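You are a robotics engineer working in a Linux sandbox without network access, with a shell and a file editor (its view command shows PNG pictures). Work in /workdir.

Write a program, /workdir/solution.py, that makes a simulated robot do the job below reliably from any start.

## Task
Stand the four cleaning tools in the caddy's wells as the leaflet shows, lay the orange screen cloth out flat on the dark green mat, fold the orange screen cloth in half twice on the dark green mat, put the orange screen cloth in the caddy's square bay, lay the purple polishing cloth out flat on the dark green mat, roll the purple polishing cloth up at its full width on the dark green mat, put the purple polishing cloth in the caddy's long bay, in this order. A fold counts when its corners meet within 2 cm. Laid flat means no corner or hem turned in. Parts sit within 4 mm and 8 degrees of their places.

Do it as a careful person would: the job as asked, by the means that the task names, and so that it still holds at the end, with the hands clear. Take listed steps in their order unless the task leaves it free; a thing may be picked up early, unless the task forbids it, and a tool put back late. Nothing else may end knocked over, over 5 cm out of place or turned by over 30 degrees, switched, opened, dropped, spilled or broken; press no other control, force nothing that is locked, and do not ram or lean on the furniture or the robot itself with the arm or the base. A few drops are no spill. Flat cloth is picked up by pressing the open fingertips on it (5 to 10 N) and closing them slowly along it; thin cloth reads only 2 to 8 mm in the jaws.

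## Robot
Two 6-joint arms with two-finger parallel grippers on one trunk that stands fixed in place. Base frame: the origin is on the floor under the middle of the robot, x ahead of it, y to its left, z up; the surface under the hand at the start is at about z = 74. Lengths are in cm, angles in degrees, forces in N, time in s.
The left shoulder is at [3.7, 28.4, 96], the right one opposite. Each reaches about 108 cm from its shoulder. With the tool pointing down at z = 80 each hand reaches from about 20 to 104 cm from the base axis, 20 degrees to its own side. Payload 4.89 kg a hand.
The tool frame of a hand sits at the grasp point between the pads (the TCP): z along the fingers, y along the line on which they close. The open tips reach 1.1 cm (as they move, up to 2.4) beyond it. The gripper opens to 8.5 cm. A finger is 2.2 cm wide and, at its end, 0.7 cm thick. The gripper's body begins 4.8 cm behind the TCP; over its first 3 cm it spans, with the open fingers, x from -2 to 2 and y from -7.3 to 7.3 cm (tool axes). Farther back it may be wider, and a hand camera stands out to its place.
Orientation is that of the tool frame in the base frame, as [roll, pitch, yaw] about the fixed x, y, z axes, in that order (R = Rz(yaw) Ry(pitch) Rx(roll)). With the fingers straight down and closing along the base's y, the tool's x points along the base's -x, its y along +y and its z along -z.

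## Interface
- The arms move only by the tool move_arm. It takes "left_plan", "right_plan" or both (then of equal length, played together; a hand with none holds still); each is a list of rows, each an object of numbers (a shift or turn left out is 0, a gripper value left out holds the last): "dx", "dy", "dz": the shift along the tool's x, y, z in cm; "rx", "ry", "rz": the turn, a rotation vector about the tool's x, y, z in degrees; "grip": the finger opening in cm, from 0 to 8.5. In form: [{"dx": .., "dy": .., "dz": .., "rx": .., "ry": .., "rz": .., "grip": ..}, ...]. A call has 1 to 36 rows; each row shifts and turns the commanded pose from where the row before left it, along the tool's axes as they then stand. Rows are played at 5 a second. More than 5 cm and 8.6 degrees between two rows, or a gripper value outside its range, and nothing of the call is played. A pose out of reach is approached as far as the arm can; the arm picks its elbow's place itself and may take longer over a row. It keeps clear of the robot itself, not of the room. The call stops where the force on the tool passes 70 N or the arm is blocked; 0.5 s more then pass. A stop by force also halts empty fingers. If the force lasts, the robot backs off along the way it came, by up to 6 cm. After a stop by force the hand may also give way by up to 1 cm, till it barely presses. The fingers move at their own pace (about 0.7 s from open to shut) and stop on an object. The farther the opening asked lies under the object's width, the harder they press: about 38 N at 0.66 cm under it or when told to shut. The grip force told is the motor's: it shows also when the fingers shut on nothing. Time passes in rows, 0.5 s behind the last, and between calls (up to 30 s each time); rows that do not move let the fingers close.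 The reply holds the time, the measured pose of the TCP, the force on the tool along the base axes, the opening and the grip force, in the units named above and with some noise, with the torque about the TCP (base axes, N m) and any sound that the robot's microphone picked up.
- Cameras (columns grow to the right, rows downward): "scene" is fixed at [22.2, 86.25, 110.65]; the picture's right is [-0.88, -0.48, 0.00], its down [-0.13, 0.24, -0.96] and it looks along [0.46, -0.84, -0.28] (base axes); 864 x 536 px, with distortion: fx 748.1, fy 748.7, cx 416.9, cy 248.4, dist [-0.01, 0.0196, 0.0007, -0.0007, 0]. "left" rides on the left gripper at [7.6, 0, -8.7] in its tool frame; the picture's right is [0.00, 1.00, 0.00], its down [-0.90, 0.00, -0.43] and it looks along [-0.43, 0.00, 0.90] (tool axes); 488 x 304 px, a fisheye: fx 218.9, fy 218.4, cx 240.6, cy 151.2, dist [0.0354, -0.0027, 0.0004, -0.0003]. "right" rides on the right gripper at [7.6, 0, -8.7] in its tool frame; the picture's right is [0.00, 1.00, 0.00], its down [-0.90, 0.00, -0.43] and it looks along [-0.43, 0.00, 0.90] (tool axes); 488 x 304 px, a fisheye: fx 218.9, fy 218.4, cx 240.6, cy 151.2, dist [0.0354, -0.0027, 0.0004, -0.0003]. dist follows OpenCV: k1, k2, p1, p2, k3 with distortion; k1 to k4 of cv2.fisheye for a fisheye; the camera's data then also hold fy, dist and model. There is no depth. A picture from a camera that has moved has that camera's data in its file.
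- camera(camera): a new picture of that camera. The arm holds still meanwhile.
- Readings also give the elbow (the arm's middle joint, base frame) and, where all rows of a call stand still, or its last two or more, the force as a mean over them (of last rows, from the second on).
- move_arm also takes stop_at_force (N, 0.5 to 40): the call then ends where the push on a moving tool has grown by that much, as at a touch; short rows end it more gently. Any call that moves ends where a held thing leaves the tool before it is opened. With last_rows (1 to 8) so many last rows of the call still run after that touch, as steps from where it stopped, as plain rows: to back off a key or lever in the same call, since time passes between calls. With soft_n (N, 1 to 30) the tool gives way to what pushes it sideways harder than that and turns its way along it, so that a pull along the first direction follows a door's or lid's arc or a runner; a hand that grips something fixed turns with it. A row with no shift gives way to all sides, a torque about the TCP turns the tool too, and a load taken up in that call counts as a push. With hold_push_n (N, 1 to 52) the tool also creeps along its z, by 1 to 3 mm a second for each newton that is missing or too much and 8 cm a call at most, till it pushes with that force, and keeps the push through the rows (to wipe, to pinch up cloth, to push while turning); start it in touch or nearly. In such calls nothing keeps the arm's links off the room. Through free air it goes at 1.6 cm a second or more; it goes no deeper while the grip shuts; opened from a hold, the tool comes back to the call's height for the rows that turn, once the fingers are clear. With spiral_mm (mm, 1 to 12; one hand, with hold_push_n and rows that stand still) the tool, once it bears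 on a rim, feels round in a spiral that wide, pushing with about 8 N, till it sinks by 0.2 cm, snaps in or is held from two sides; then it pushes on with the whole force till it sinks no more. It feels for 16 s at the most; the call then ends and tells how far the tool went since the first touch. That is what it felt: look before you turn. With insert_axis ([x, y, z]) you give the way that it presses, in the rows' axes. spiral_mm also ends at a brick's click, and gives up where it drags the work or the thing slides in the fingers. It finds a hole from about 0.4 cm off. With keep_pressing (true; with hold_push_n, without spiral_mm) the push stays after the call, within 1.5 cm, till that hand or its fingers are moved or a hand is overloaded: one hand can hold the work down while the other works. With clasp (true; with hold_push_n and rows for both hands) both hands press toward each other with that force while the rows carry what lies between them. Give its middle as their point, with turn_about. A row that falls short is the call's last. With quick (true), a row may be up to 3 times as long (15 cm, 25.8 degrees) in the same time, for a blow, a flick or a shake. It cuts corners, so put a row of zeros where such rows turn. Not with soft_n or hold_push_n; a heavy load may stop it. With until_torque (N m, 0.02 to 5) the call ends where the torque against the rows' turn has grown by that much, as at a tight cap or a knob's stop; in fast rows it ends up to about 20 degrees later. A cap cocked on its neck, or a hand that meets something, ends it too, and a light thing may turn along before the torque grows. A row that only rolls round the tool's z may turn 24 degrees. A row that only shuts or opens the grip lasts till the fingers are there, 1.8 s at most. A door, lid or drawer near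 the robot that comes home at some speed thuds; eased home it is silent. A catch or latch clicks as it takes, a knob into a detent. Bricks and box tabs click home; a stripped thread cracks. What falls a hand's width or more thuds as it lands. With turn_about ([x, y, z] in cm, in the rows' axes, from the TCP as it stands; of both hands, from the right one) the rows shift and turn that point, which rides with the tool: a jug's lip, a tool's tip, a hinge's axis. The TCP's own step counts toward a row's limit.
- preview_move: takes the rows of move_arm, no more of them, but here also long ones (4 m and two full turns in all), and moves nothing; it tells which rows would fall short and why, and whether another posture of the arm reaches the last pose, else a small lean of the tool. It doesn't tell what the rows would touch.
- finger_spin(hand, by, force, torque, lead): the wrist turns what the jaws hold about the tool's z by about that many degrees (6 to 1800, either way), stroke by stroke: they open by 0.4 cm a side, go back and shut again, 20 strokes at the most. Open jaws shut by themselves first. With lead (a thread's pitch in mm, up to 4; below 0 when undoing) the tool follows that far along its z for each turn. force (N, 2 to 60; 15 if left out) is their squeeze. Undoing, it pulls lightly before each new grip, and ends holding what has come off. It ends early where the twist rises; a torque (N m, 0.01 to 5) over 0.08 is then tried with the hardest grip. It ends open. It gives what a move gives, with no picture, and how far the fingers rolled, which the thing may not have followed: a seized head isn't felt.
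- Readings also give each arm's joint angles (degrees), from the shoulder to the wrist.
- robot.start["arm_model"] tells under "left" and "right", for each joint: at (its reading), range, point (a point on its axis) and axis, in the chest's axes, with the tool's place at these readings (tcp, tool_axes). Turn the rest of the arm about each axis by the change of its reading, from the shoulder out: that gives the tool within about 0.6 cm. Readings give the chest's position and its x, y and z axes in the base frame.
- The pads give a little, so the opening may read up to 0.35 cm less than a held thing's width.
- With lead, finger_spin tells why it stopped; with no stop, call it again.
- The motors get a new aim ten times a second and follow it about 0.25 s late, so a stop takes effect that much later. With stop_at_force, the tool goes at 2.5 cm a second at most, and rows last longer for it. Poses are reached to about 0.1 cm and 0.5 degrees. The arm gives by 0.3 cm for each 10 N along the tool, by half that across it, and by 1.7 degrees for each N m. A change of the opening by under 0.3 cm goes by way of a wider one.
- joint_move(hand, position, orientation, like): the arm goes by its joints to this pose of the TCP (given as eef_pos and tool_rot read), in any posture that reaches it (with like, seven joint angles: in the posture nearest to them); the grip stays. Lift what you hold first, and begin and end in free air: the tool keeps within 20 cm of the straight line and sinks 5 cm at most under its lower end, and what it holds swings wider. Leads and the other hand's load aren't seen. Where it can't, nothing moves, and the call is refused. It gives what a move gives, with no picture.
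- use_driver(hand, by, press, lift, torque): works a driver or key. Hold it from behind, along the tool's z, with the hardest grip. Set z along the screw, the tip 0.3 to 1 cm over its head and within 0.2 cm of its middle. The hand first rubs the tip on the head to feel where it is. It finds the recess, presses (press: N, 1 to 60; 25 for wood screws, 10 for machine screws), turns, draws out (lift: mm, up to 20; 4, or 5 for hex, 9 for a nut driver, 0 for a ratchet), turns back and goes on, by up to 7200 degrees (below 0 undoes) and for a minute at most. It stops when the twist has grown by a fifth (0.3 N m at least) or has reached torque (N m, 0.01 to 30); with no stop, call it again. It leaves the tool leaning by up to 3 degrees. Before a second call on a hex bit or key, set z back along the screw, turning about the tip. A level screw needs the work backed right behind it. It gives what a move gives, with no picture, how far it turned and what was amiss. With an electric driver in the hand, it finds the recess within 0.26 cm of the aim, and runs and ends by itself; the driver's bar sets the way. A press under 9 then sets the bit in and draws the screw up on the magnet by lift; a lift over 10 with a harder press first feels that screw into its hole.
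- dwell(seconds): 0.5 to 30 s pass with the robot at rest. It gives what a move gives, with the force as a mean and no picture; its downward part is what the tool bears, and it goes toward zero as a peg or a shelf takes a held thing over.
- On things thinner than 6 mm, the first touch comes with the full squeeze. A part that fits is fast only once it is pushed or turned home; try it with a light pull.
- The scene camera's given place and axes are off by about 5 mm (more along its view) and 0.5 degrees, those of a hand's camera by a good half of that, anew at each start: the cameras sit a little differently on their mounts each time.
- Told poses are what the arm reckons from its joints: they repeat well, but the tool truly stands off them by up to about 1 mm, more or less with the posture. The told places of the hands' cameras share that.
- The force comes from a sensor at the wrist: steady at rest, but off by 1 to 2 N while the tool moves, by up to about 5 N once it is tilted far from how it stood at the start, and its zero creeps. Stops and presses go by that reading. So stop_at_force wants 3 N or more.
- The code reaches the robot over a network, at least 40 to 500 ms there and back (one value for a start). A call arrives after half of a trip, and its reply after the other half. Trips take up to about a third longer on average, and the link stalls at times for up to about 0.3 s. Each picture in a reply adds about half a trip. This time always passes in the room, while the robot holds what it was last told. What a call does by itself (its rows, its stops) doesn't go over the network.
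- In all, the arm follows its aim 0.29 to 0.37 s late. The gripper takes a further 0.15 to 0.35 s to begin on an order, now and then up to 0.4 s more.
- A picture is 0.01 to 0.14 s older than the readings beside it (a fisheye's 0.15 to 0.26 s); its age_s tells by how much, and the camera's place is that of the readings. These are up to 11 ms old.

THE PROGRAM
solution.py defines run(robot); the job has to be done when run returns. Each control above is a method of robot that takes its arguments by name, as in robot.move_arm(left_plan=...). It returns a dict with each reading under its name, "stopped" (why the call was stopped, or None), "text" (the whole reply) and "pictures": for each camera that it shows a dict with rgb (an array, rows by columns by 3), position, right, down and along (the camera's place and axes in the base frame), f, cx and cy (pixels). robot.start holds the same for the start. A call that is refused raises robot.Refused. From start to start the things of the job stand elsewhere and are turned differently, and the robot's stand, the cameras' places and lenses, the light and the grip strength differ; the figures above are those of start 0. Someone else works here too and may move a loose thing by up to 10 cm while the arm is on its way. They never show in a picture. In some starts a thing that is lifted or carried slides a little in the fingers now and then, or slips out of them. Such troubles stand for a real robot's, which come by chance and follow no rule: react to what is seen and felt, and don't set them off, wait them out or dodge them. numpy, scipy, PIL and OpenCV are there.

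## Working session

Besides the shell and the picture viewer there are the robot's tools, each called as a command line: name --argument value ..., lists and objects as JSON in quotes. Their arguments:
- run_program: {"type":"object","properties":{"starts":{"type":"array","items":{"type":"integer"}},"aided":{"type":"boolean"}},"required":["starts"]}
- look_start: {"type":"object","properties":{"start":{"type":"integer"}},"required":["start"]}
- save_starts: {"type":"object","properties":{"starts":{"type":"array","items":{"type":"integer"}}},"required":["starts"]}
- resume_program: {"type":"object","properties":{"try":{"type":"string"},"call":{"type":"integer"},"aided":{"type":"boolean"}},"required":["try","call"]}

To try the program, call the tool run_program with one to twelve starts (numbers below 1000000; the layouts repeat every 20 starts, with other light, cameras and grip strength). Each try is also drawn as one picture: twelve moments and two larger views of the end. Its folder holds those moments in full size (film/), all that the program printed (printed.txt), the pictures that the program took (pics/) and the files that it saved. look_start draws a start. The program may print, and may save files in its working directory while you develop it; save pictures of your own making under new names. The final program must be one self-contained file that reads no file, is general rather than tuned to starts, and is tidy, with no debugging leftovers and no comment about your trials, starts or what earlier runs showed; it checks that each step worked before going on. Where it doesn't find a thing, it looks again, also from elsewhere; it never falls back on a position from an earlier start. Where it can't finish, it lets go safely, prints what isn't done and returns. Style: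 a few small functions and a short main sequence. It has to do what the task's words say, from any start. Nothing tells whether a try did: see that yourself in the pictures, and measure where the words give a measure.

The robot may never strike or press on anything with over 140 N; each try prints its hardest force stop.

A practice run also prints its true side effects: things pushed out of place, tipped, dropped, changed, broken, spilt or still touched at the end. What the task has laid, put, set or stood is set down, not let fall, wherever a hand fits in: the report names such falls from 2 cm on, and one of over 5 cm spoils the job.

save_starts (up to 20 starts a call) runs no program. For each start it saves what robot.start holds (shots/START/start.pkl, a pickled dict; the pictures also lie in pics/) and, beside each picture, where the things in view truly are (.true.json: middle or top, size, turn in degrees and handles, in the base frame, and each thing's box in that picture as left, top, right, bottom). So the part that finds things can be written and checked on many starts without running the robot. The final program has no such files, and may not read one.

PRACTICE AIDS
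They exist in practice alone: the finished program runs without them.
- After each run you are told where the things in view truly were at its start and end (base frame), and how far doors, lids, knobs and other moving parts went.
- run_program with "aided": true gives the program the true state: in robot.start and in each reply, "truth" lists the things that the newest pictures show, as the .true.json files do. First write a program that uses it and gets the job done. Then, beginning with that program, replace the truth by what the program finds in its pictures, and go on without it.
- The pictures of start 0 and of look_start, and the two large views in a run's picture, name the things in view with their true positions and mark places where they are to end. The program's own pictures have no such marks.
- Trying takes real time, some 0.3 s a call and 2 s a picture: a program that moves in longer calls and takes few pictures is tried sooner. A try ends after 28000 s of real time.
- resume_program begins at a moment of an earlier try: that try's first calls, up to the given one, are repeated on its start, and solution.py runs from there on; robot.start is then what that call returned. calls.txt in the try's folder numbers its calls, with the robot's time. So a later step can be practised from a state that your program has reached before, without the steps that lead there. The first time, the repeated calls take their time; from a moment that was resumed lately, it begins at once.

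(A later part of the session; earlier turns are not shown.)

```bash
cd /workdir && cat src/70_fold.py
```

```text
# ---------------------------------------------------------------- folding and rolling

HALF = ORANGE.size[0] / 2
MEET = 2.0                   # how near a fold's corners must lie
FOUR_LAYERS = (0.4, 0.48)    # how thick the twice-folded cloth feels


def box_of(points):
    """The corners, anticlockwise from the far right one, of the rectangle that an outline follows."""
    yaw = wrap(cv2.minAreaRect(points.astype(np.float32))[2], 90)
    low, high = np.percentile(turned(points, -yaw), [4, 96], axis=0)
    return turned((low + high) / 2 + ROUND * (high - low) / 2, yaw)


def extent(box):
    """How far a box reaches away from the robot, and across."""
    return np.array([dist(box[1], box[2]), dist(box[0], box[1])])


def corners_of(points):
    return np.array([sharp_corner(points, corner) for corner in box_of(points)])


def folded_to(points, size, slack, notch):
    """Whether the outline is a rectangle of that size: nothing sticks out by over slack, no corner lacks more than notch."""
    box = box_of(points)
    excess = extent(box) - size
    return excess.min() > -1.2 and excess.max() < slack and gaps(points, box).max() < notch


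def is_packet(points, leeway):
    return folded_to(points, (HALF, HALF), 1.5 + leeway, 2.7 + leeway)


def is_roll(points, leeway):
    thickness, width = extent(box_of(points))
    return thickness < 8.2 + leeway and abs(width - PURPLE.size[1] - 1) < 3.2 + leeway


def withdraw(rig, hands, opening, mat, way=(0, 0)):
    """Opens the fingers as they rise, only the one on the side of way if that is given, and draws them out of the cloth."""
    if max(fingertip(rig, h)[2] for h in hands) > TABLE + 5:
        return put_down(rig, hands, mat)
    rig.move({h: [Pose(rig.pos(h) + at(way, 0.7) * opening / 2, grip=opening), Pose(), Pose(),
                  Pose(rig.pos(h) + at(way, 1) * opening / 2 + rig.rot(h).apply([0, 0, -3.5]))] for h in hands}, speed=6)
    lift_off(rig, hands, 8)


def feel_height(rig, hand, grip):
    """The height at which the shut fingertips press lightly on the cloth."""
    def pose(height):
        return tips_at(hand, at(grip.place, height), grip.yaw)._replace(grip=0)

    height = max(fingertip(rig, hand)[2], FLOOR + 2.2)
    rig.move({hand: [Pose(rig.pos(hand) + UP * (height - fingertip(rig, hand)[2])), pose(min(height, FLOOR + 15)), pose(FLOOR + 2.2)]})
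    rig.move({hand: pose(TABLE - 0.5)}, speed=1.5, stop_at_force=3)
    rig.feel = [round(float(fingertip(rig, hand)[2] - TABLE), 2), round(float(rig.force(hand)[2]), 1)]  #DEV
    rig.still(hand, 5, hold_push_n=4)
    rig.feel += [round(float(fingertip(rig, hand)[2] - TABLE), 2), round(float(rig.force(hand)[2]), 1), np.round(fingertip(rig, hand)[:2], 2).tolist()]  #DEV
    return fingertip(rig, hand)[2]


def corner_gap(rig, hand, box, loose, ground):
    """Pats the packet's loose corner down. The more it thins out towards its tip, the farther the cloth's corners lie apart."""
    corner = box[np.argmax(box @ loose)]
    inward = unit(box.mean(0) - corner)
    yaw = wrap(bearing(inward) + 90, 180)
    if ground > TABLE:                      # in the bay the corner is blunt from being pinched, and tools stand near
        corner = corner + inward * 0.9
        yaw = max(wrap(yaw + np.arange(0, 360, 90)),
                  key=lambda y: ease([Grip(at(corner + inward, FLOOR), y)], rig.caddy) - abs(wrap(y - yaw, 180)) / 200)
    heights = []
    for depth in (4.5, 2.4, 1.5, 0.9):
        heights.append(feel_height(rig, hand, Grip(corner + inward * depth, yaw)) - ground)
        say(rig, 'FEEL', depth, float(yaw), rig.feel)  #DEV
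    lift_off(rig, [hand])
    gap = 0.95 + 9 * (np.clip(heights[0], *FOUR_LAYERS) - np.minimum.accumulate(heights[1:])[1:].mean())
    peek(rig, ORANGE, 'felt', [hand])  #DEV
    say(rig, 'FELT', np.array([0, gap]), tfold(rig))  #DEV
    return gap


def first_fold(rig, points, mat):
    """Lifts the cloth by its middle, so that its halves hang against each other, and trails it down again."""
    corners = corners_of(points)
    sides = sides_of(corners)
    # Of a skewed cloth, the half that leans left goes on top: the second fold then evens the skew out.
    out = outward(sides[0 if dist(corners[0], corners[2]) > dist(corners[1], corners[3]) else 2])
    crease, rig.loose = (sides[0][::-1] + sides[2]) / 2 - out * 0.25, -out
    line = unit(crease[1] - crease[0])
    grips = pair_of_grips(*crease + np.outer((nearest(points, crease) - crease) @ line + [2, -2], line))
    if pinch(rig, grips, 3.4):
        way = ((0, 14), (-16, 13), (-6, 9.5), (0.5, 5.5), (4, 2.5), (5.5, 1))
        carry(rig, [raised(shifted(grips, out * ahead), height) for ahead, height in way], speed=10)
    withdraw(rig, HANDS, 3, mat)


def second_fold(rig, points, mat):
    """Sweeps both layers of the halved cloth's right end into the left hand and lays them on its left end."""
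    _, left, _, right = sides_of(corners_of(points) + rig.loose * 1.6)
    out, depth = outward(right), VAR['hem']
    grip = across(right.mean(0) + out * (0.8 - depth) / 2, out, 3)
    if pinch(rig, {"left": grip}, depth + 0.8, out, 0.6) and holds(rig, ["left"], 0.26):
        start, goal = fingertip(rig, "left")[:2], left.mean(0) - outward(left) * (depth - 0.2) + rig.loose * 0.35
        carry(rig, [{"left": Grip(at(start + (goal - start) * s, TABLE + height), grip.yaw, -out * 52 * s)}
                    for s, height in ((0, 1.5), (0.15, 5.4), (0.4, 9), (0.62, 9), (0.95, 4.3), (1, 1.1))], speed=8)
    withdraw(rig, ["left"], 3, mat)


def draw_up(rig, points, mat):
    """Stands one finger at the packet's left edge, by the loose corner; the other one slides up the layers that fall short."""
    box = box_of(points)
    corner, left = box[np.argmax(box @ rig.loose)], sides_of(box)[1]
    edge, out = nearest(points, corner + unit(left.mean(0) - corner) * 3.2), outward(left)
    if touch(rig, {"left": across(edge - out * 3.25, out, 3.5)}, 5.5):
        slide_fingers(rig, ["left"], -out, 2.5, 7)
    withdraw(rig, ["left"], 3.5, mat)


def halve(rig, points, fold, size, mat):
    """Makes a fold, and tries it again if the cloth has kept its size. Gives the new outline."""
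    for _ in range(3):
        fold(rig, points, mat)
        points = find_cloth(rig, ORANGE, mat, middle_of(points))
        say(rig, 'ACT', 'folded', extent(box_of(points)), gaps(points, box_of(points)), tfold(rig))  #DEV
        if not folded_to(points, size, 2.5, 3):
            break
    return points


def fold_twice(rig, points, leeway, mat):
    """Folds the flat cloth in half and in half again. Gives the packet's outline, or None if its corners don't meet."""
    points = halve(rig, points, first_fold, ORANGE.size, mat)
    if not folded_to(points, (HALF, 2 * HALF), 1.6 + leeway, 1.25 + leeway):
        return None
    points = halve(rig, points, second_fold, (HALF, 2 * HALF), mat)
    rig.loose = unit(rig.loose + [0, 1])
    for drawn in (False, True):
        if is_packet(points, leeway) and corner_gap(rig, "left", box_of(points), rig.loose, TABLE) < MEET + leeway / 2:
            return points
        if drawn or not is_packet(points, 2):
            return None
        draw_up(rig, points, mat)
        points = find_cloth(rig, ORANGE, mat, middle_of(points))
        say(rig, 'ACT', 'drawn', extent(box_of(points)), gaps(points, box_of(points)), tfold(rig))  #DEV


def swing(rig, grips, shift, tilt, rest, peak=0.35):
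    """Carries what the hands have pinched over the cloth, tipping the wrists that way. Tells whether it is still held."""
    starts, length = {h: fingertip(rig, h)[:2] for h in grips}, np.linalg.norm(shift)
    return carry(rig, [{h: Grip(at(starts[h] + shift * s, TABLE + rest + peak * length * max(np.sin(np.pi * s), 0) ** 0.7), g.yaw,
                                np.multiply(g.lean, 1 - s) + unit(shift) * tilt * s) for h, g in grips.items()}
                       for s in (0.05, 0.15, 0.3, 0.5, 0.7, 0.85, 0.95, 1)], speed=10)


def roll_ends(rig, rear, out):
    """Looks down with both hands. Gives their grips on the roll's far side, and the cloth's length from there."""
    rig.move({h: tips_at(h, at(g.place - out * 5, TABLE + 13), g.yaw)._replace(grip=8) for h, g in rear.items()})
    grips, lengths = dict(rear), []
    for hand, grip in rear.items():
        view = rig.look(hand)
        seen = within(Frame(grip.place, bearing(out)), view.patch(largest(view.colour(*PURPLE.colour))))
        along = seen[abs(seen[:, 1]) < 2.5, 0]
        near, far = np.percentile(along, [0.5, 99.5]) if len(along) else (0, 0)
        grips[hand] = grip._replace(place=grip.place + out * far)
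        lengths.append(far - near)
    say(rig, 'ends', np.array(lengths), np.array([g.place[0] for g in grips.values()]))  #DEV
    return grips, max(lengths)


def roll_up(rig, points, leeway, mat):
    """Turns the far hem in, then turns the roll over and over towards the robot. Gives its outline, or None."""
    box = box_of(points)
    out, rolled = outward(box[:2]), 0.0
    rear = pair_of_grips(*box[:2].mean(0) + np.outer([7.1, -7.1], turned(out, 90)))
    for _ in range(11):
        inset, opening = (1.6, 4.4) if rolled > 2 else (2.1, 3.8)
        grips = {h: Grip(g.place - out * inset, g.yaw, out * min(rolled / 14, 1) * 8) for h, g in rear.items()}
        if pinch(rig, grips, opening):
            if rolled > 15:
                rig.move({h: Pose(rig.pos(h) + at(out * 2, 0.4)) for h in HANDS}, speed=6)
            shift = np.interp(np.mean([rig.width(h) for h in HANDS]), [0.3, 0.6], [7.5, 5]) if rolled > 2 else 4.2
            swing(rig, grips, -out * min(shift, 5.5 + rolled / 8), 56, 1.5 + rolled / 25)
        withdraw(rig, HANDS, 2.5 + rolled / 25, mat)
        snap(rig, PURPLE, 'flip')  #DEV
        rear, length = roll_ends(rig, rear, out)
        rolled = PURPLE.size[0] - length
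        if length < 8 or rear["left"].place[0] < mat.centre[0] - 9:
            break
    if length < 8:
        pinch(rig, pair_of_grips(*(g.place - out * length / 2 + turned(out, 90) * SIDE[h] * 2 for h, g in rear.items())), OPEN)
        withdraw(rig, HANDS, 5, mat)        # squeezed at its ends, the roll stays shut
    points = find_cloth(rig, PURPLE, mat, mat.centre)
    say(rig, 'ACT', 'rolled', extent(box_of(points)))  #DEV
    return points if is_roll(points, leeway) else None


# ---------------------------------------------------------------- putting the cloths in the caddy

def standing_tools(caddy):
    return np.vstack([tool_balls(tool, standing(placed(caddy, tool.well), FLOOR)) for tool in TOOLS])


def ease(path, caddy):
    """How well the right hand gets through some stations over the caddy."""
    poses = [tips_at("right", *grip)._replace(grip=4.0) for grip in path]
    forced = max(dist(lean_and_yaw(pose.rot)[:2], turned(grip.lean, 90)) for pose, grip in zip(poses, path))
    room = min(min(clearance(pose, standing_tools(caddy)), spare_reach("right", *pose[:2]) + 1.5) for pose in poses)
    return min(room, 1.5) - forced / 10 - abs(path[0].yaw) / 200 - 9 * (abs(path[0].yaw) > 145)


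def in_bay(rig, cloth, bay, mat):
    """The cloth's outline in the bay's own frame, if all of it lies in the bay."""
    frame = Frame(placed(rig.caddy, bay.middle), rig.caddy.yaw)
    points, _ = spot_cloth(look_down(rig, "right", frame.centre, 40), cloth, mat, FLOOR + 1.5)
    say(rig, 'ACT', 'bay', *(() if points is None else (abs(within(frame, points)).max(0), extent(box_of(within(frame, points))), gaps(points, box_of(points)))), tfold(rig))  #DEV
    if points is not None and (abs(within(frame, points)) < np.divide(bay.size, 2) + 0.6).all():
        return within(frame, points)


def trail_in(rig, grip, opening, way, out, path, bay, turns):
    """Takes the cloth near one end and lays it in a bay, loose end first. Gives the way it was drawn, or zero if it got away."""
    def stations(yaw, turn):
        ahead = heading(rig.caddy.yaw + turn)
        return [Grip(at(placed(rig.caddy, bay.middle) + ahead * along, FLOOR + height), wrap(yaw + bearing(ahead) - bearing(out)),
                     ahead * tilt) for along, height, tilt in path]

    yaw, turn = max(((wrap(grip.yaw + flip), turn) for flip in (0, 180) for turn in turns),
                    key=lambda option: ease(stations(*option), rig.caddy) - max(abs(option[0] - 25) - 135, 0) / 20)
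    if pinch(rig, {"right": grip._replace(yaw=yaw)}, opening, way, 0.75):
        start, height, down = fingertip(rig, "right")[:2], path[0][1], stations(yaw, turn)
        up = [Grip(at(start, FLOOR + 2), yaw), Grip(at(start - out * height / 5, FLOOR + height), yaw)]
        if carry(rig, [{"right": g} for g in up + down[:1]], speed=12):
            snap(rig, ORANGE if bay is SQUARE_BAY else PURPLE, 'over')  #DEV
            carry(rig, [{"right": g} for g in down], speed=7)
            if fingertip(rig, "right")[2] < FLOOR + 3:
                return heading(rig.caddy.yaw + turn)
    return np.zeros(2)


def stow_packet(rig, points, leeway, mat):
    """Takes the folded cloth by its four corners and draws it over the rim into the square bay. Tells whether it lies there."""
    box, depth = box_of(points), 5.4
    out = unit(box[np.argmax(box @ rig.loose)] - box.mean(0))
    corner = box.mean(0) + out * ((points - box.mean(0)) @ out).max()
    grip = across(corner + out * (0.8 - depth) / 2, out, 4)      # so leaning, the outer finger reaches the lowest layer
    path = [(along, height, 0) for along, height in
            ((-17, 29), (-17, 15.5), (-10, 13.5), (-4, 11), (1, 7), (4.7, 3.5), (11.5 - depth, 1.5), (11.1 - depth, 0.8), (8.8 - depth, 0.7))]
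    ahead = trail_in(rig, grip, depth + 0.8, out, out, path, SQUARE_BAY, (45, 135))
    say(rig, 'AHEAD', float(bearing(ahead))); snap(rig, ORANGE, 'landed')  #DEV
    withdraw(rig, ["right"], 3.5, mat, ahead)
    points = in_bay(rig, ORANGE, SQUARE_BAY, mat)
    if points is None or not ahead.any() or not is_packet(points, leeway):
        return False
    return corner_gap(rig, "right", placed(rig.caddy, box_of(points) + SQUARE_BAY.middle), ahead, FLOOR) < MEET + leeway


def stow_roll(rig, points, leeway, mat):
    """Takes the roll near one end and lays it along the long bay. Tells whether it lies there."""
    box = box_of(points)
    out, path = unit(box[0] - box[1]), ((-9, 37, -20), (-9, 23, -20), (-4, 17.5, -20), (6.5, 7.7, -15), (10, 0.8, 0))
    ahead = trail_in(rig, Grip(box.mean(0) + out * 9.5, bearing(out)), OPEN, (0, 0), out, path, LONG_BAY, (90, -90))
    withdraw(rig, ["right"], 5, mat)
    snap(rig, PURPLE, 'set')  #DEV
    points = in_bay(rig, PURPLE, LONG_BAY, mat)
    return points is not None and ahead.any() and is_roll(points, leeway)
```

```bash
cd /workdir && cat src/80_main.py src/main_g.py b.sh t1.py
```

```text
# ---------------------------------------------------------------- the job

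def pack_cloth(rig, cloth, near, shape, in_shape, stow, mat):
    """Lays a cloth flat, gives it its shape and stows it. Starts afresh if it comes out untidy, in the end with some leeway."""
    rig.loose, begun = np.zeros(2), rig.state["clock"]
    while True:
        points = lay_flat(rig, cloth, mat, near)
        leeway = np.interp(rig.state["clock"] - begun, [1400, 2400, 3400], [0, 0.3, 1.5])
        leeway = np.interp(rig.state['clock'] - begun, VAR['times'], [0, 0.3, 1.5])  #DEV
        points, near = shape(rig, points, leeway, mat), mat.centre
        for _ in range(3):
            if points is None or not in_shape(points, leeway) or abs(within(mat, points.mean(0))).max() > MAT_HALF:
                break
            park(rig, "left", mat)
            rig.caddy = find_caddy(rig, rig.caddy.centre)
            if stow(rig, points, leeway, mat):
                say(rig, 'STOWED')  #DEV
                print(f"The {cloth.name} is in its bay" + (f", though perhaps out of true by {leeway:.1f} cm." if leeway > 0.05 else "."))
                return
            points = find_cloth(rig, cloth, mat, rig.caddy.centre)
            near = middle_of(points)


def clear_hands(rig, mat):
    if mat:
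        put_down(rig, HANDS, mat)
    travel(rig, {h: reachable(h, at(rig.pos(h), max(rig.pos(h)[2], TRAVEL)), rig.rot(h)) for h in HANDS})


def run(robot):
    rig, mat = Rig(robot), None
    to_do = ["standing the tools in their wells", "folding and stowing the orange cloth", "rolling and stowing the purple cloth"]
    try:
        mat, views = survey(rig)
        park(rig, "left", mat)
        rig.caddy = stand_tools(rig, mat, find_caddy(rig, mat.centre + [3, -47]), views)
        after_tools(rig, mat)  #DEV
        to_do.pop(0)
        pack_cloth(rig, ORANGE, mat.centre + [-7, 33], fold_twice, is_packet, stow_packet, mat)
        to_do.pop(0)
        pack_cloth(rig, PURPLE, mat.centre + [16, 32], roll_up, is_roll, stow_roll, mat)
        say(rig, 'DONE')  #DEV
        print("The caddy is packed.")
    except (Failed, robot.Refused) as trouble:
        say(rig, 'Failed:', trouble)  #DEV
        print(f"Stopped, because {trouble}. Not done: {'; '.join(to_do)}.")
    clear_hands(rig, mat)
PATIENCE=2500
VAR['times']=[700,1100,1600]
def after_tools(rig,mat):
    k=which(rig.caddy); say(rig,'TOOLS',k); rig.k=k
    pickle.dump((rig.mount,tuple(mat),tuple(rig.caddy)),open('state.pkl','wb')); VAR.update(hem=(3.6,4.3)[k%2]); say(rig,'VAR',VAR)
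_lf=lay_flat
def lay_flat(rig,*a):
    P=_lf(rig,*a); say(rig,'FLAT'); return P
main=job
cd /workdir; cat src/[0-9]*.py src/dbg.py src/${1:-main_t}.py src/state.py > solution.py; python3 -c "import ast;ast.parse(open('/workdir/solution.py').read())"
from dev import *
from fake import Fake
import itertools
S=lib('solution.py'); S.log=lambda *a:print(*a[2:4],end=' | ') if a[1] in('ACT','tail','FELT') or 'SHORT' in a[0] else 0
S.snap=S.peek=lambda *a:0; S.MEET=-99
def new(k):
    rig,mat,cad=S.resume(Fake(),k); rig.caddy=cad; return rig,mat,cad
def sp(rig): print('reach',round(min(S.spare_reach(h,p,r) for h,p,r,g in rig.robot.trace),1),'t',round(rig.robot.t))
L=looks('runs/013_start8'); rig,mat,cad=new(8); it=iter([35,37,37,39,39,39,39,41,42,43,46,47,48,48,48]+[48]*50)
S.Rig.look=lambda self,h: None if h=='scene' else view(S,L[next(it)])
P=S.lay_flat(rig,S.ORANGE,mat,mat.centre+[-7,30]); sp(rig)
L=looks('runs/030_start10'); it=iter([40]*9); rig,mat,cad=new(8); Q=S.spot_cloth(rig.look('left'),S.ORANGE,S.Frame(np.array([55,0]),0))[0]
S.lay_by_hem(rig,*S.hem_to_hold(Q,S.ORANGE,rig.loose,0,mat),True,S.ORANGE,mat)
for k in range(4): S.repair(rig,Q,S.spread_corners(Q,S.ORANGE.size),k,S.ORANGE,mat)
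sp(rig)
L=looks('runs/030_start11')
it=iter([43,56,65,65,65]+[65]*50); rig,mat,cad=new(11); P=S.fold_twice(rig,S.spot_cloth(rig.look('left'),S.ORANGE,mat)[0],9,mat); sp(rig); P=S.spot_cloth(rig.look('left'),S.ORANGE,mat)[0]; S.shed(rig,mat); sp(rig)
ib=S.in_bay; S.in_bay=lambda *a:P-P.mean(0)
for k,v in zip((0,8,11),'FGK'):
    rig,_,cad=new(k); rig.loose=np.array([.7,.7]); S.stow_packet(rig,P,9,mat); sp(rig)
S.in_bay=ib
S.stow_roll(rig,P,0,mat); S.fetch(rig,P-P.mean(0)+S.placed(cad,S.SQUARE_BAY.middle),mat); S.clear_hands(rig,mat); sp(rig)
for d in (0,170): S.raise_fallen(rig,S.TOOLS[2],S.lying(S.TOOLS[2],cad.centre,d),mat,cad,S.standing_tools(cad)[:3]); sp(rig)
L=looks('runs/013_start0'); it=iter([52]*60); rig,mat,cad=new(0)
S.roll_up(rig,S.find_cloth(rig,S.PURPLE,mat,mat.centre),0,mat); sp(rig)
```

```bash
cd /workdir && cat src/30_caddy.py src/40_tools.py
```

```text
# ---------------------------------------------------------------- finding the caddy and the tools

CADDY_SIZE = np.array([25.9, 30.7])         # over the middles of its rims
RIM, WELL_RIM, FLOOR = TABLE + 2.7, TABLE + 3.4, TABLE + 0.4
DIVIDERS = [((4.55, -14.5), (4.55, 14.5)), ((-12.2, 2.55), (3.8, 2.55))]
Bay = namedtuple("Bay", "middle size")
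SQUARE_BAY, LONG_BAY = Bay((-4.2, -6.4), (17.2, 17.6)), Bay((8.75, 0.0), (8.1, 30.4))

# A tool's parts are turned shapes: a colour and (height, radius) pairs. It is held at the height hold.
Tool = namedtuple("Tool", "name colour parts hold width well")
TOOLS = [                                   # in the leaflet's order, with the wells that it shows
    Tool("swab tube", (218, 18, 0.3, 1.0, 0.2),
         [("white", [(0, 1.25), (7, 1.25)]), ("own", [(7, 1.32), (8.3, 1.32), (8.5, 1.15)])],
         7.3, 2.65, (-6.2, 5.4)),
    Tool("screen cleaner bottle", (179, 17, 0.35, 1.0, 0.18),
         [("own", [(0, 1.55), (0.4, 1.75), (3.6, 1.75)]), ("white", [(3.6, 1.77), (7.8, 1.77)]),
          ("own", [(7.8, 1.75), (8.3, 1.7), (9.2, 1.05), (9.5, 1.0)]), ("white", [(9.5, 1.1), (12.4, 1.1)])],
         8.3, 3.5, (-10.0, 12.4)),
    Tool("keyboard brush", (47, 6, 0.6, 1.0, 0.25),
         [("own", [(0, 0.8), (0.3, 0.87), (7.2, 0.87)]), ("metal", [(7.2, 0.87), (8.7, 0.87)]),
          ("dark", [(8.7, 0.9), (11.4, 1.18), (12.1, 0.8)])],
         10.8, 2.3, (2.0, 5.4)),
    Tool("air blower", (10, 7, 0.6, 1.0, 0.15),
         [("own", [(0, 1.5), (0.7, 1.9), (2, 2.2), (3.5, 2.28), (5, 2.15), (6.3, 1.85), (7.4, 1.35), (8, 0.8)]),
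          ("dark", [(8, 0.62), (12.6, 0.3)])],
         8.2, 3.9, (-2.0, 11.8)),
]
Stance = namedtuple("Stance", "foot axis")


def climb(score, start, steps, rounds=6):
    """The arguments near start for which score is highest, and that score."""
    best, steps = np.array(start, float), np.array(steps, float)
    top = score(best)
    for _ in range(rounds):
        for _ in range(8):
            before = top
            for step in np.vstack([np.diag(steps), -np.diag(steps)]):
                value = score(best + step)
                if value > top:
                    best, top = best + step, value
            if top == before:
                break
        steps /= 2
    return best, top


def grid(centre, half, step):
    marks = np.arange(-half, half + step / 2, step)
    return np.asarray(centre)[:2] + np.stack(np.meshgrid(marks, marks, indexing="ij"), -1)


def rim_marks():
    points, normals = outline(CADDY_SIZE, 0.7)
    inner = [np.linspace(a, b, int(dist(a, b) / 0.4)) for a, b in DIVIDERS]
    across = [np.tile(turned(unit(line[-1] - line[0]), 90), (len(line), 1)) for line in inner]
    return np.vstack([points, *inner]), np.vstack([normals, *across])


def fit_rims(view, caddy):
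    """The caddy's frame fitted to the bright lines of its rims, and the share of them that was found."""
    points, normals = rim_marks()
    for reach in (12, 8, 6):
        lines = view.across(at(placed(caddy, points), RIM), turned(normals, caddy.yaw), reach)
        ridge = -ndimage.gaussian_filter1d(sample(view.rgb[..., 2], lines), 4.5, 1, order=2)[:, 12:-12]
        seen = sample(view.free, lines).min(1) > 0.9
        good = seen & (ridge.max(1) > 0.1)
        if good.sum() < 40:
            return caddy, 0.0
        found = view.on_plane(lines[np.arange(len(lines)), ridge.argmax(1) + 12][good], RIM)
        fit = least_squares(lambda p: np.sum((within(Frame(p[:2], p[2]), found) - points[good]) * normals[good], 1),
                            [*caddy.centre, caddy.yaw], loss="cauchy", f_scale=reach ** 2 / 500)
        caddy = Frame(fit.x[:2], wrap(fit.x[2]))
    return caddy, np.sum(abs(fit.fun) < 0.13) / seen.sum()


def spot_caddy(view, near):
    """The caddy's frame, if the view shows it within some 20 cm of a place."""
    places = grid(near, 45, 0.5)
    greyness = view.colour(0, 180, 0, 0.2, 0.12, 0.8) * 1.0 - wooden(view)
    greyness = sample(greyness, view.pixels(at(places, RIM - 0.5)))
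    guesses = []
    for yaw in range(0, 180, 3):
        beyond = (abs(turned(grid((0, 0), 23, 0.5), -yaw)) - CADDY_SIZE / 2).max(-1)
        pattern = np.select([beyond < 0.2, beyond < 2.5], [1.0, -1.5]).astype(np.float32)
        _, score, _, (column, row) = cv2.minMaxLoc(cv2.matchTemplate(greyness, pattern, cv2.TM_CCORR))
        guesses.append((score, Frame(places[row + 46, column + 46], yaw)))
    guess = max(guesses, key=lambda g: g[0])[1]
    caddy, share = max((fit_rims(view, Frame(guess.centre, guess.yaw + turn)) for turn in (0, 180)), key=lambda f: f[1])
    return caddy if share > 0.6 else None


def rings(profile, stance):
    side = unit(np.cross(stance.axis, [0.36, 0.48, 0.8]))
    ring = heading(np.arange(0, 360, 15)).T @ [side, np.cross(stance.axis, side)]
    return np.vstack([stance.foot + height * stance.axis + radius * ring for height, radius in profile])


def length(tool):
    return tool.parts[-1][1][-1][0]


class Likeness:
    """Tells how well a tool in a given stance explains the colours round one place in some views."""

    def __init__(self, tool, views, place):
        self.tool, self.crops = tool, []
        for view in views:
            middle, half = view.pixels(place), int(11 * view.focal[0] / max(dist(place, view.eye), 16))
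            zoom = 70 / half
            pixels = middle + grid((0, 0), 70, 1)[..., ::-1] / zoom
            kinds = {"own": view.colour(*tool.colour), "white": view.colour(0, 180, 0, 0.25, 0.5),
                     "dark": view.colour(0, 180, 0, 0.35, 0, 0.4) & ~green(view),
                     "metal": view.free & ~green(view) & ~wooden(view), "free": view.free}
            self.crops.append((view, middle, zoom, {kind: sample(mask, pixels) for kind, mask in kinds.items()}))

    def __call__(self, stance):
        shared, either, plain, plain_area = 0.0, 1.0, 0.0, 1.0
        for view, middle, zoom, masks in self.crops:
            eye_height = (view.eye - stance.foot) @ stance.axis
            own = np.zeros(masks["own"].shape, np.uint8)
            for kind, profile in sorted(self.tool.parts, key=lambda part: -abs(part[1][0][0] - eye_height)):
                corners = (view.pixels(rings(profile, stance)) - middle) * zoom + 70
                hull = cv2.convexHull((corners * 16).astype(np.int32))
                cv2.fillConvexPoly(own, hull, int(kind == "own"), shift=4)
                if kind != "own":
                    part = cv2.fillConvexPoly(np.zeros_like(own), hull, 1, shift=4) > 0
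                    plain, plain_area = plain + masks[kind][part].sum(), plain_area + masks["free"][part].sum()
            both = masks["own"][own > 0].sum()
            shared, either = shared + both, either + masks["free"][own > 0].sum() + masks["own"].sum() - both
        return 0.9 * shared / either + 0.1 * plain / plain_area


def standing(xy, z=TABLE):
    return Stance(at(xy, z), UP)


def girth(tool):
    return max(radius for _, radius in tool.parts[0][1])


def lying(tool, xy, direction):
    """The stance of a tool on its side, with the middle of its coloured part over xy."""
    axis = at(heading(direction), 0)
    return Stance(at(xy, TABLE + girth(tool)) - axis * colour_height(tool), axis)


def colour_height(tool):
    return np.mean([[p[0][0], p[-1][0]] for kind, p in tool.parts if kind == "own"][-1])


def blobs(view, tool):
    """The middles of the largest patches of a tool's colour."""
    _, _, stats, middles = cv2.connectedComponentsWithStats(view.colour(*tool.colour).astype(np.uint8))
    return [middles[k] for k in np.argsort(-stats[:, 4])[1:4] if stats[k, 4] >= 12]


def spot_standing(tool, views):
    """The likeliest stance of a tool upright on the table, and how well it fits."""
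    guesses = [view.on_plane(blob, TABLE + colour_height(tool)) for view in views for blob in blobs(view, tool)]
    tests = [(Likeness(tool, views, at(xy, TABLE + 6)), xy) for xy in guesses]
    if not tests:
        return None, 0.0
    likeness, xy = max(tests, key=lambda test: test[0](standing(test[1])))
    xy, score = climb(lambda p: likeness(standing(p)), xy, [0.5, 0.5], 5)
    return standing(xy), score


def spot_lying(tool, views):
    """The likeliest stance of a tool on its side, and how well it fits."""
    fits = [(None, 0.0)]
    for xy in [view.on_plane(blob, TABLE + girth(tool)) for view in views for blob in blobs(view, tool)]:
        likeness = Likeness(tool, views, at(xy, TABLE + 1))
        direction = max(range(0, 360, 20), key=lambda d: likeness(lying(tool, xy, d)))
        if likeness(lying(tool, xy, direction)) > 0.2:
            for way in (direction, direction + 180):
                best, score = climb(lambda p: likeness(lying(tool, p[:2], p[2])), [*xy, way], [0.4, 0.4, 8], 4)
                fits.append((lying(tool, best[:2], best[2]), score))
    return max(fits, key=lambda fit: fit[1])


def spot_tool(tool, views):
    """A tool's stance, upright or fallen, or None."""
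    stance, score = spot_standing(tool, views)
    if score < 0.7:
        stance, score = max((stance, score + 0.05), spot_lying(tool, views), key=lambda fit: fit[1])
    return stance if score > 0.4 else None


def above(tool, height):
    """The tool without what lies under a height."""
    kind, profile = tool.parts[0]
    cut = [(height, np.interp(height, *zip(*profile)))] + [ring for ring in profile if ring[0] > height]
    return tool._replace(parts=[(kind, cut), *tool.parts[1:]])


def crispness(tool, views, stance):
    """How sharply the colours change across the outline of the tool's two upper parts."""
    total = 0.0
    for view in views:
        for _, profile in tool.parts[-2:]:
            hull = cv2.convexHull(view.pixels(rings(profile, stance)).astype(np.float32))[:, 0]
            sides = np.roll(hull, -1, 0) - hull
            lengths = np.linalg.norm(sides, axis=1) + 1e-6
            points = hull + np.linspace(0.1, 0.9, 5)[:, None, None] * sides
            out = turned(sides, 90) / lengths[:, None]
            change = dist(sample(view.rgb, points + out), sample(view.rgb, points - out))
            total += np.sum(np.sqrt(change + 10) * sample(view.free, points) * lengths) / lengths.sum()
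    return total


def sharpened(tool, views, stance):
    xy, _ = climb(lambda p: crispness(tool, views, standing(p, stance.foot[2])), stance.foot[:2], [0.06, 0.06], 3)
    return standing(xy, stance.foot[2])


# ---------------------------------------------------------------- looking round

def arm_margins(hand, pos, rot):
    """How much farther the arm could stretch at this pose, and how far it keeps off the wall."""
    axes = rot.as_matrix()
    wrist = pos - 24.2 * axes[:, 2] - at(BASE[hand], 96)
    azimuth = bearing(wrist) + SIDE[hand] * np.degrees(np.arcsin(12.3 / max(np.hypot(*wrist[:2]), 13)))
    sideways = at(heading(azimuth + 90), 0)
    link = unit(np.cross(axes[:, 2], sideways))
    forearm = wrist - sideways * (wrist @ sideways) - 10 * link
    stretch = -10.0 if link @ axes[:, 0] > 0.97 else 81.0 - np.linalg.norm(forearm)      # the last joint has an end
    return stretch, min(forearm[1] + BASE[hand][1], wrist[1] + BASE[hand][1], pos[1]) - 6.3 - ROOM["wall"]


def spare_reach(hand, pos, rot):
    return min(arm_margins(hand, pos, rot))


def retreat(hand, pos, rot):
    """The level direction in which a pose gets easier to reach."""
    return (unit(BASE[hand] - pos[:2]), heading(90))[np.argmin(arm_margins(hand, pos, rot))]


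def reachable(hand, pos, rot):
    """The pose, drawn back as far as it takes to reach it."""
    pos = np.array(pos, float)
    for _ in range(40):
        if spare_reach(hand, pos, rot) > 1:
            break
        pos[:2] += retreat(hand, pos, rot)
    return Pose(pos, rot)


def travel(rig, goals, height=TRAVEL):
    """Takes hands up, across and down to their poses."""
    paths = {}
    for hand, goal in goals.items():
        start = rig.pos(hand)
        paths[hand] = [Pose(at(start, max(start[2], height))),
                       Pose(at(goal.pos, max(goal.pos[2], height)), goal.rot, goal.grip), Pose(goal.pos)]
    return rig.move(paths)


def resting(hand, mat):
    return Pose(at(mat.centre + [-8, 42 * SIDE[hand]], TABLE + 30), facing(), OPEN)


def look_from(rig, hand, xy, height, yaw=0.0, lean=10.0):
    travel(rig, {hand: reachable(hand, at(xy, TABLE + height), facing(yaw, lean))._replace(grip=OPEN)})
    return rig.look(hand)


def survey(rig):
    """Finds the mat and trues the hand cameras on its edges. Gives its frame and the views taken."""
    rough = None
    for fallback in ((62, 0), (50, -12), (75, 12), (50, 12), (75, -12)):
        seen = np.vstack([view.patch(largest(green(view))) for view in map(rig.look, HANDS)])
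        middle = np.percentile(seen, [2, 98], axis=0).mean(0) if len(seen) > 2000 else np.array(fallback, float)
        travel(rig, {"left": resting("left", Frame(middle, 0)),
                     "right": Pose(at(middle - [0, 8], TABLE + 38), facing(0, 10), OPEN)})
        views = {hand: [rig.look(hand)] for hand in HANDS}
        rough = spot_mat(views["right"][0])
        if rough:
            break
    if not rough:
        raise Failed("the mat was not found")
    for x, y, height, yaw, lean in ((-9, 19, 22, -25, 0), (12, 20, 23, 35, 15), (0, 28, 26, -75, 5)):
        travel(rig, {h: reachable(h, at(rough[0].centre + [x, y * SIDE[h]], TABLE + height), facing(yaw * SIDE[h], lean))
                     for h in HANDS})
        for hand in HANDS:
            views[hand].append(rig.look(hand))
    rig.mount, mat, _ = calibrate(views, *rough)
    ROOM["wall"] = mat.centre[1] - TO_WALL
    return mat, views["right"] + views["left"]


def find_caddy(rig, near):
    """The caddy's frame, from a view of the right hand straight over it."""
    for shift in ((0, 0), (0, 0), (-12, 0), (12, 0), (0, -15), (0, 15)):
        caddy = spot_caddy(look_from(rig, "right", np.add(near, shift), 26), np.add(near, shift))
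        if caddy and dist(caddy.centre, np.add(near, shift)) > 8:
            caddy = spot_caddy(look_from(rig, "right", caddy.centre, 26), caddy.centre)
        if caddy:
            return caddy
    raise Failed("the caddy was not found")


# ---------------------------------------------------------------- standing the tools in their wells

CARRY = 14.3                 # a carried tool's foot is this high over the table, above the other tools


def hand_balls(opening):
    """Balls (x, y, z, radius in the tool frame) that enclose the fingers, the gripper and its camera."""
    half, tip = opening / 2, tip_reach(opening)
    fingers = [(0, half + 0.6, tip - 1.2, 1.2), (0, half + 0.8, tip - 3, 1.4), (0, half + 1.8, -2.8, 1.9),
               (0, half / 2 + 3.4, -6.5, 2.1)]
    return np.array(fingers + [(x, -y, z, r) for x, y, z, r in fingers]
                    + [(0, 0, -11, 4.3), (0, 0, -16, 4.5), (0, 0, -22, 5.5), (8.3, 0, -10.2, 2.8)])


def tool_balls(tool, stance):
    return np.array([(*(stance.foot + height * stance.axis), radius) for _, profile in tool.parts
                     for height, radius in [*profile, np.mean(profile, 0)]])


def caddy_balls(caddy):
    rims, wells = (placed(caddy, places) for places in (rim_marks()[0], [tool.well for tool in TOOLS]))
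    return np.vstack([np.insert(at(rims, RIM - 0.3), 3, 0.3, 1), np.insert(at(wells, WELL_RIM - 2), 3, 2.0, 1)])


def clearance(pose, obstacles):
    """The gap between the hand at a pose and the nearest of some balls."""
    balls = hand_balls(pose.grip)
    middles = pose.pos + pose.rot.apply(balls[:, :3])
    return np.min(dist(middles[:, None], obstacles[:, :3]) - balls[:, 3:] - obstacles[:, 3], initial=9.0)


def best_turn(hand, point, rot, opening, obstacles):
    """The roomiest way to hold the hand, turned about the vertical, at a point and above it; and its merit."""
    def merit(turn):
        pose = Pose(point, Rotation.from_euler("z", turn, degrees=True) * rot, opening)
        room = min(clearance(pose._replace(pos=point + UP * rise), obstacles) for rise in (0, 3))
        reach = min(spare_reach(hand, point + UP * rise, pose.rot) for rise in (0, CARRY))
        yaw = abs(lean_and_yaw(pose.rot)[3])
        return min(room, 2.0) + 2 * min(reach, 0) - yaw / 200 - 9 * (yaw > 150), pose
    return max(map(merit, range(0, 360, 10)), key=lambda option: option[0])


def plan_grasp(tool, stance, well, obstacles):
    """The right hand's pose to take a standing tool: upright if reach allows, else leaning."""
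    options = []
    for lean in (0, -12, -24, -36, -45):
        merit, pose = best_turn("right", stance.foot + UP * tool.hold, facing(0, lean), tool.width + 2.4, obstacles)
        onward, _ = best_turn("right", at(well, FLOOR + tool.hold), pose.rot, tool.width + 1.2, obstacles)
        options.append((min(merit, onward) + lean / 30, pose))
    return max(options, key=lambda option: option[0])[1]


def holding(held, rot, foot):
    """The hand's pose that brings the foot of the held tool to a point."""
    return Pose(foot - rot.apply(held.foot), rot)


def let_go(rig, hand, opening):
    rig.grip(hand, opening, rows=3)
    rig.move({hand: reachable(hand, at(rig.pos(hand), max(rig.pos(hand)[2], TABLE + 17)), rig.rot(hand))})


def lift_tool(rig, tool, stance, grasp):
    """Comes down on a tool, grips and lifts it. Gives its stance in the tool frame, or None."""
    over = grasp.pos + UP * (length(tool) + 2.8 - tool.hold if stance.axis[2] else 7)
    travel(rig, {"right": grasp._replace(pos=over)}, TABLE + 16.5)
    rig.move({"right": grasp}, stop_at_force=5)
    miss = dist(rig.pos("right"), grasp.pos)
    if miss < (0.8 if stance.axis[2] else 4.5):
        if miss > 0.4:                      # the fingertips met something, such as the caddy under a fallen tool
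            rig.move({"right": Pose(rig.pos("right") + UP * 0.6)})
        rig.grip("right", min(tool.width, 2 * girth(tool)) - 1.2, rows=4)
        back = rig.rot("right").inv()
        held = Stance(back.apply(stance.foot - rig.pos("right")) * [1, 0, 1], back.apply(stance.axis))
        say(rig, 'width', rig.width("right"))  #DEV
        if abs(rig.width("right") - tool.width) < 0.9:
            high = reachable("right", grasp.pos + UP * CARRY, grasp.rot)
            if not rig.move({"right": [Pose(grasp.pos + UP), high]}, speed=15):
                return held
    let_go(rig, "right", grasp.grip)
    return None


def after_sliding(rig, view, tool, held):
    """The held tool's stance in the tool frame as the hand's camera shows it, or None if it is gone."""
    pos, rot = rig.pos("right"), rig.rot("right")
    likeness = Likeness(tool, [view], pos)
    score, slide = max((likeness(Stance(pos + rot.apply(held.foot - s * held.axis), rot.apply(held.axis))), s)
                       for s in np.arange(-1, 6, 0.2))
    say(rig, 'slide', float(slide), float(score)) if abs(slide) > 0.5 or score < 0.55 else 0  #DEV
    if score < 0.25:
        return None
    return held._replace(foot=held.foot - slide * held.axis) if slide > 0.7 else held


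def take_tool(rig, tool, stance, well, obstacles):
    """Looks closely at a standing tool from two places and takes it, unless it has moved."""
    grasp = plan_grasp(tool, stance, well, obstacles)
    sideways = grasp.rot.apply([0, 1, 0])
    over = at(grasp.pos, TABLE + 16.5)
    aside = over + at(turned(sideways[:2], -90), 0) * 5 + sideways * np.copysign(7, sideways @ (rig.pos("right") - over))
    views = []
    for place in (aside, over):
        travel(rig, {"right": reachable("right", place, grasp.rot)._replace(grip=OPEN)}, TABLE + 16.5)
        views.append(rig.look("right"))
    (seen, score), (last, _) = spot_standing(tool, views), spot_standing(tool, views[1:])
    if score < 0.35 or not last or max(dist(seen.foot, stance.foot), 3 * dist(seen.foot, last.foot)) > 2:
        say(rig, 'moved?', float(score), seen and seen.foot, last and last.foot)  #DEV
        return None
    stance = sharpened(tool, views, seen)
    say(rig, tool.name, float(score), terr(rig, tool.name, stance.foot))  #DEV
    return lift_tool(rig, tool, stance, grasp._replace(pos=stance.foot + UP * tool.hold))


def insert_tool(rig, tool, held, caddy, obstacles):
    """Carries the held tool to its well and lowers it in. Gives the caddy's frame as last seen."""
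    for _ in range(4):
        seat = at(placed(caddy, tool.well), FLOOR + tool.hold)
        rot = best_turn("right", seat, rig.rot("right"), tool.width + 1.2, obstacles)[1].rot
        rot = Rotation.align_vectors([UP], [rot.apply(held.axis)])[0] * rot
        held = after_sliding(rig, rig.look("right"), tool, held)
        if not held or travel(rig, {"right": reachable("right", *holding(held, rot, at(caddy.centre, TABLE + CARRY))[:2])},
                              TABLE + CARRY - rot.apply(held.foot)[2]):
            break
        view = rig.look("right")
        caddy, held = spot_caddy(view, caddy.centre) or caddy, after_sliding(rig, view, tool, held)
        well = placed(caddy, tool.well)
        if not held or rig.move({"right": [holding(held, rot, at(well, z)) for z in (TABLE + CARRY, WELL_RIM + 3)]}):
            break
        again, share = fit_rims(rig.look("right"), caddy)
        say(rig, 'over well', placed(again, tool.well) - well, float(share), terr(rig, tool.name, well))  #DEV
        if share > 0.4 and dist(placed(again, tool.well), well) < 0.4:
            mouth, bottom = (holding(held, rot, at(well, z)) for z in (WELL_RIM + 0.5, FLOOR - 0.5))
            rig.move({"right": [mouth, bottom]}, speed=2.2, stop_at_force=4)
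            say(rig, 'down', rig.pos("right") - bottom.pos)  #DEV
            if rig.pos("right")[2] > bottom.pos[2] + 0.85 and rig.width("right") > tool.width - 0.9:
                rig.still("right", 3, hold_push_n=8, spiral_mm=4, insert_axis=rot.inv().apply(-UP).tolist())
                say(rig, 'spiral', rig.pos("right") - bottom.pos)  #DEV
            break
    else:
        set_tool_down(rig, tool, held, rig.rot("right"), standing(placed(caddy, SQUARE_BAY.middle), FLOOR))
    let_go(rig, "right", tool.width + 1.2)
    return caddy


def seated(rig, tool, caddy):
    """Looks whether a tool stands on the floor of its well. Gives that and the caddy's frame."""
    for yaw in (0, 60, -60):
        view = look_from(rig, "right", placed(caddy, tool.well) - heading(yaw) * 3, 19, yaw, 0)
        caddy = spot_caddy(view, caddy.centre) or caddy
        well = placed(caddy, tool.well)
        likeness = Likeness(above(tool, WELL_RIM - FLOOR), [view], at(well, FLOOR + 7))
        score, rise = max((likeness(standing(well, FLOOR + z)), z) for z in (0, 1.5, 3))
        say(rig, 'seated', float(score), rise, terr(rig, tool.name, well))  #DEV
        if score > 0.3 and rise == 0:
            return True, caddy
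    return False, caddy


def set_tool_down(rig, tool, held, rot, stance):
    pose = holding(held, rot, stance.foot)
    if not travel(rig, {"right": Pose(pose.pos + UP * 3, rot)}):
        rig.move({"right": Pose(pose.pos - UP * 3, rot)}, speed=2, stop_at_force=4)
    let_go(rig, "right", 2 * girth(tool) + 2.5)


def raise_fallen(rig, tool, stance, mat, caddy, obstacles):
    """Stands a fallen tool up on a free spot; if it lies badly for that, lays it down better first."""
    spots = grid(mat.centre - [4, 4], 10, 2).reshape(-1, 2)
    spot = max(spots, key=lambda p: min(dist(p, obstacles[:, :2]).min(), 17) - dist(p, BASE["right"]) / 20)
    direction, opening = bearing(stance.axis), 2 * girth(tool) + 2.6
    grasp = Pose(at(stance.foot + stance.axis * (5 if girth(tool) > 2 else 6.5), TABLE + 2.7), facing(direction, 45), opening)
    easy = min(spare_reach("right", grasp.pos + UP * rise, grasp.rot) for rise in (0, CARRY)) > 0
    obstacles = np.vstack([obstacles, caddy_balls(caddy)])
    if easy and abs(direction) < 150 and clearance(grasp, obstacles) > 0.5:
        rot, goal = best_turn("right", at(spot, TABLE + 7), facing(0, -45), opening, obstacles)[1].rot, standing(spot)
    else:
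        tries = [Pose(at(stance.foot + stance.axis * along, TABLE + 2.6), facing(wrap(direction, 180)), opening + more)
                 for along, more in CHANCE.uniform((1.5, -1), (6.5, 1.3), (6, 2))]
        grasp = max(tries, key=lambda pose: clearance(pose, obstacles))
        rot, goal = facing(wrap(direction, 180) - direction - 115), lying(tool, spot, -115)
    say(rig, 'fallen', tool.name, stance.foot, float(direction), goal.axis, terr(rig, tool.name, stance.foot + stance.axis * length(tool) / 2))  #DEV
    held = lift_tool(rig, tool, stance, grasp)
    if held:
        set_tool_down(rig, tool, held, rot, goal)


def find_tool(rig, tool, mat, near):
    """A tool's stance, from pairs of views: round where it was, then over the rest of the table."""
    for place in (near, *(mat.centre + shift for shift in ((0, -22), (0, -50), (0, 5), (18, -8)))):
        stance = None
        for _ in range(2):
            stance = spot_tool(tool, [look_from(rig, "right", place[:2] + [2, side], 22) for side in (-7, 7)])
            if not stance or dist(stance.foot[:2], place[:2]) < 13:
                break
            place = stance.foot
        if stance:
            return stance
    raise Failed(f"the {tool.name} was not found")


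def stand_tools(rig, mat, caddy, views):
    """Stands each tool in its well, in the leaflet's order. Gives the caddy's frame."""
    stances = {tool.name: spot_tool(tool, views) or find_tool(rig, tool, mat, mat.centre) for tool in TOOLS}
    for tool in TOOLS:
        for _ in range(8):
            stance = stances[tool.name]
            obstacles = np.vstack([tool_balls(t, stances[t.name]) for t in TOOLS if t is not tool])
            if stance.axis[2] == 0:
                raise_fallen(rig, tool, stance, mat, caddy, obstacles)
            elif held := take_tool(rig, tool, stance, placed(caddy, tool.well), obstacles):
                done, caddy = seated(rig, tool, insert_tool(rig, tool, held, caddy, obstacles))
                if done:
                    stances[tool.name] = standing(placed(caddy, tool.well), FLOOR)
                    break
            stances[tool.name] = find_tool(rig, tool, mat, rig.pos("right"))
        else:
            raise Failed(f"the {tool.name} does not stand in its well")
    return caddy
```

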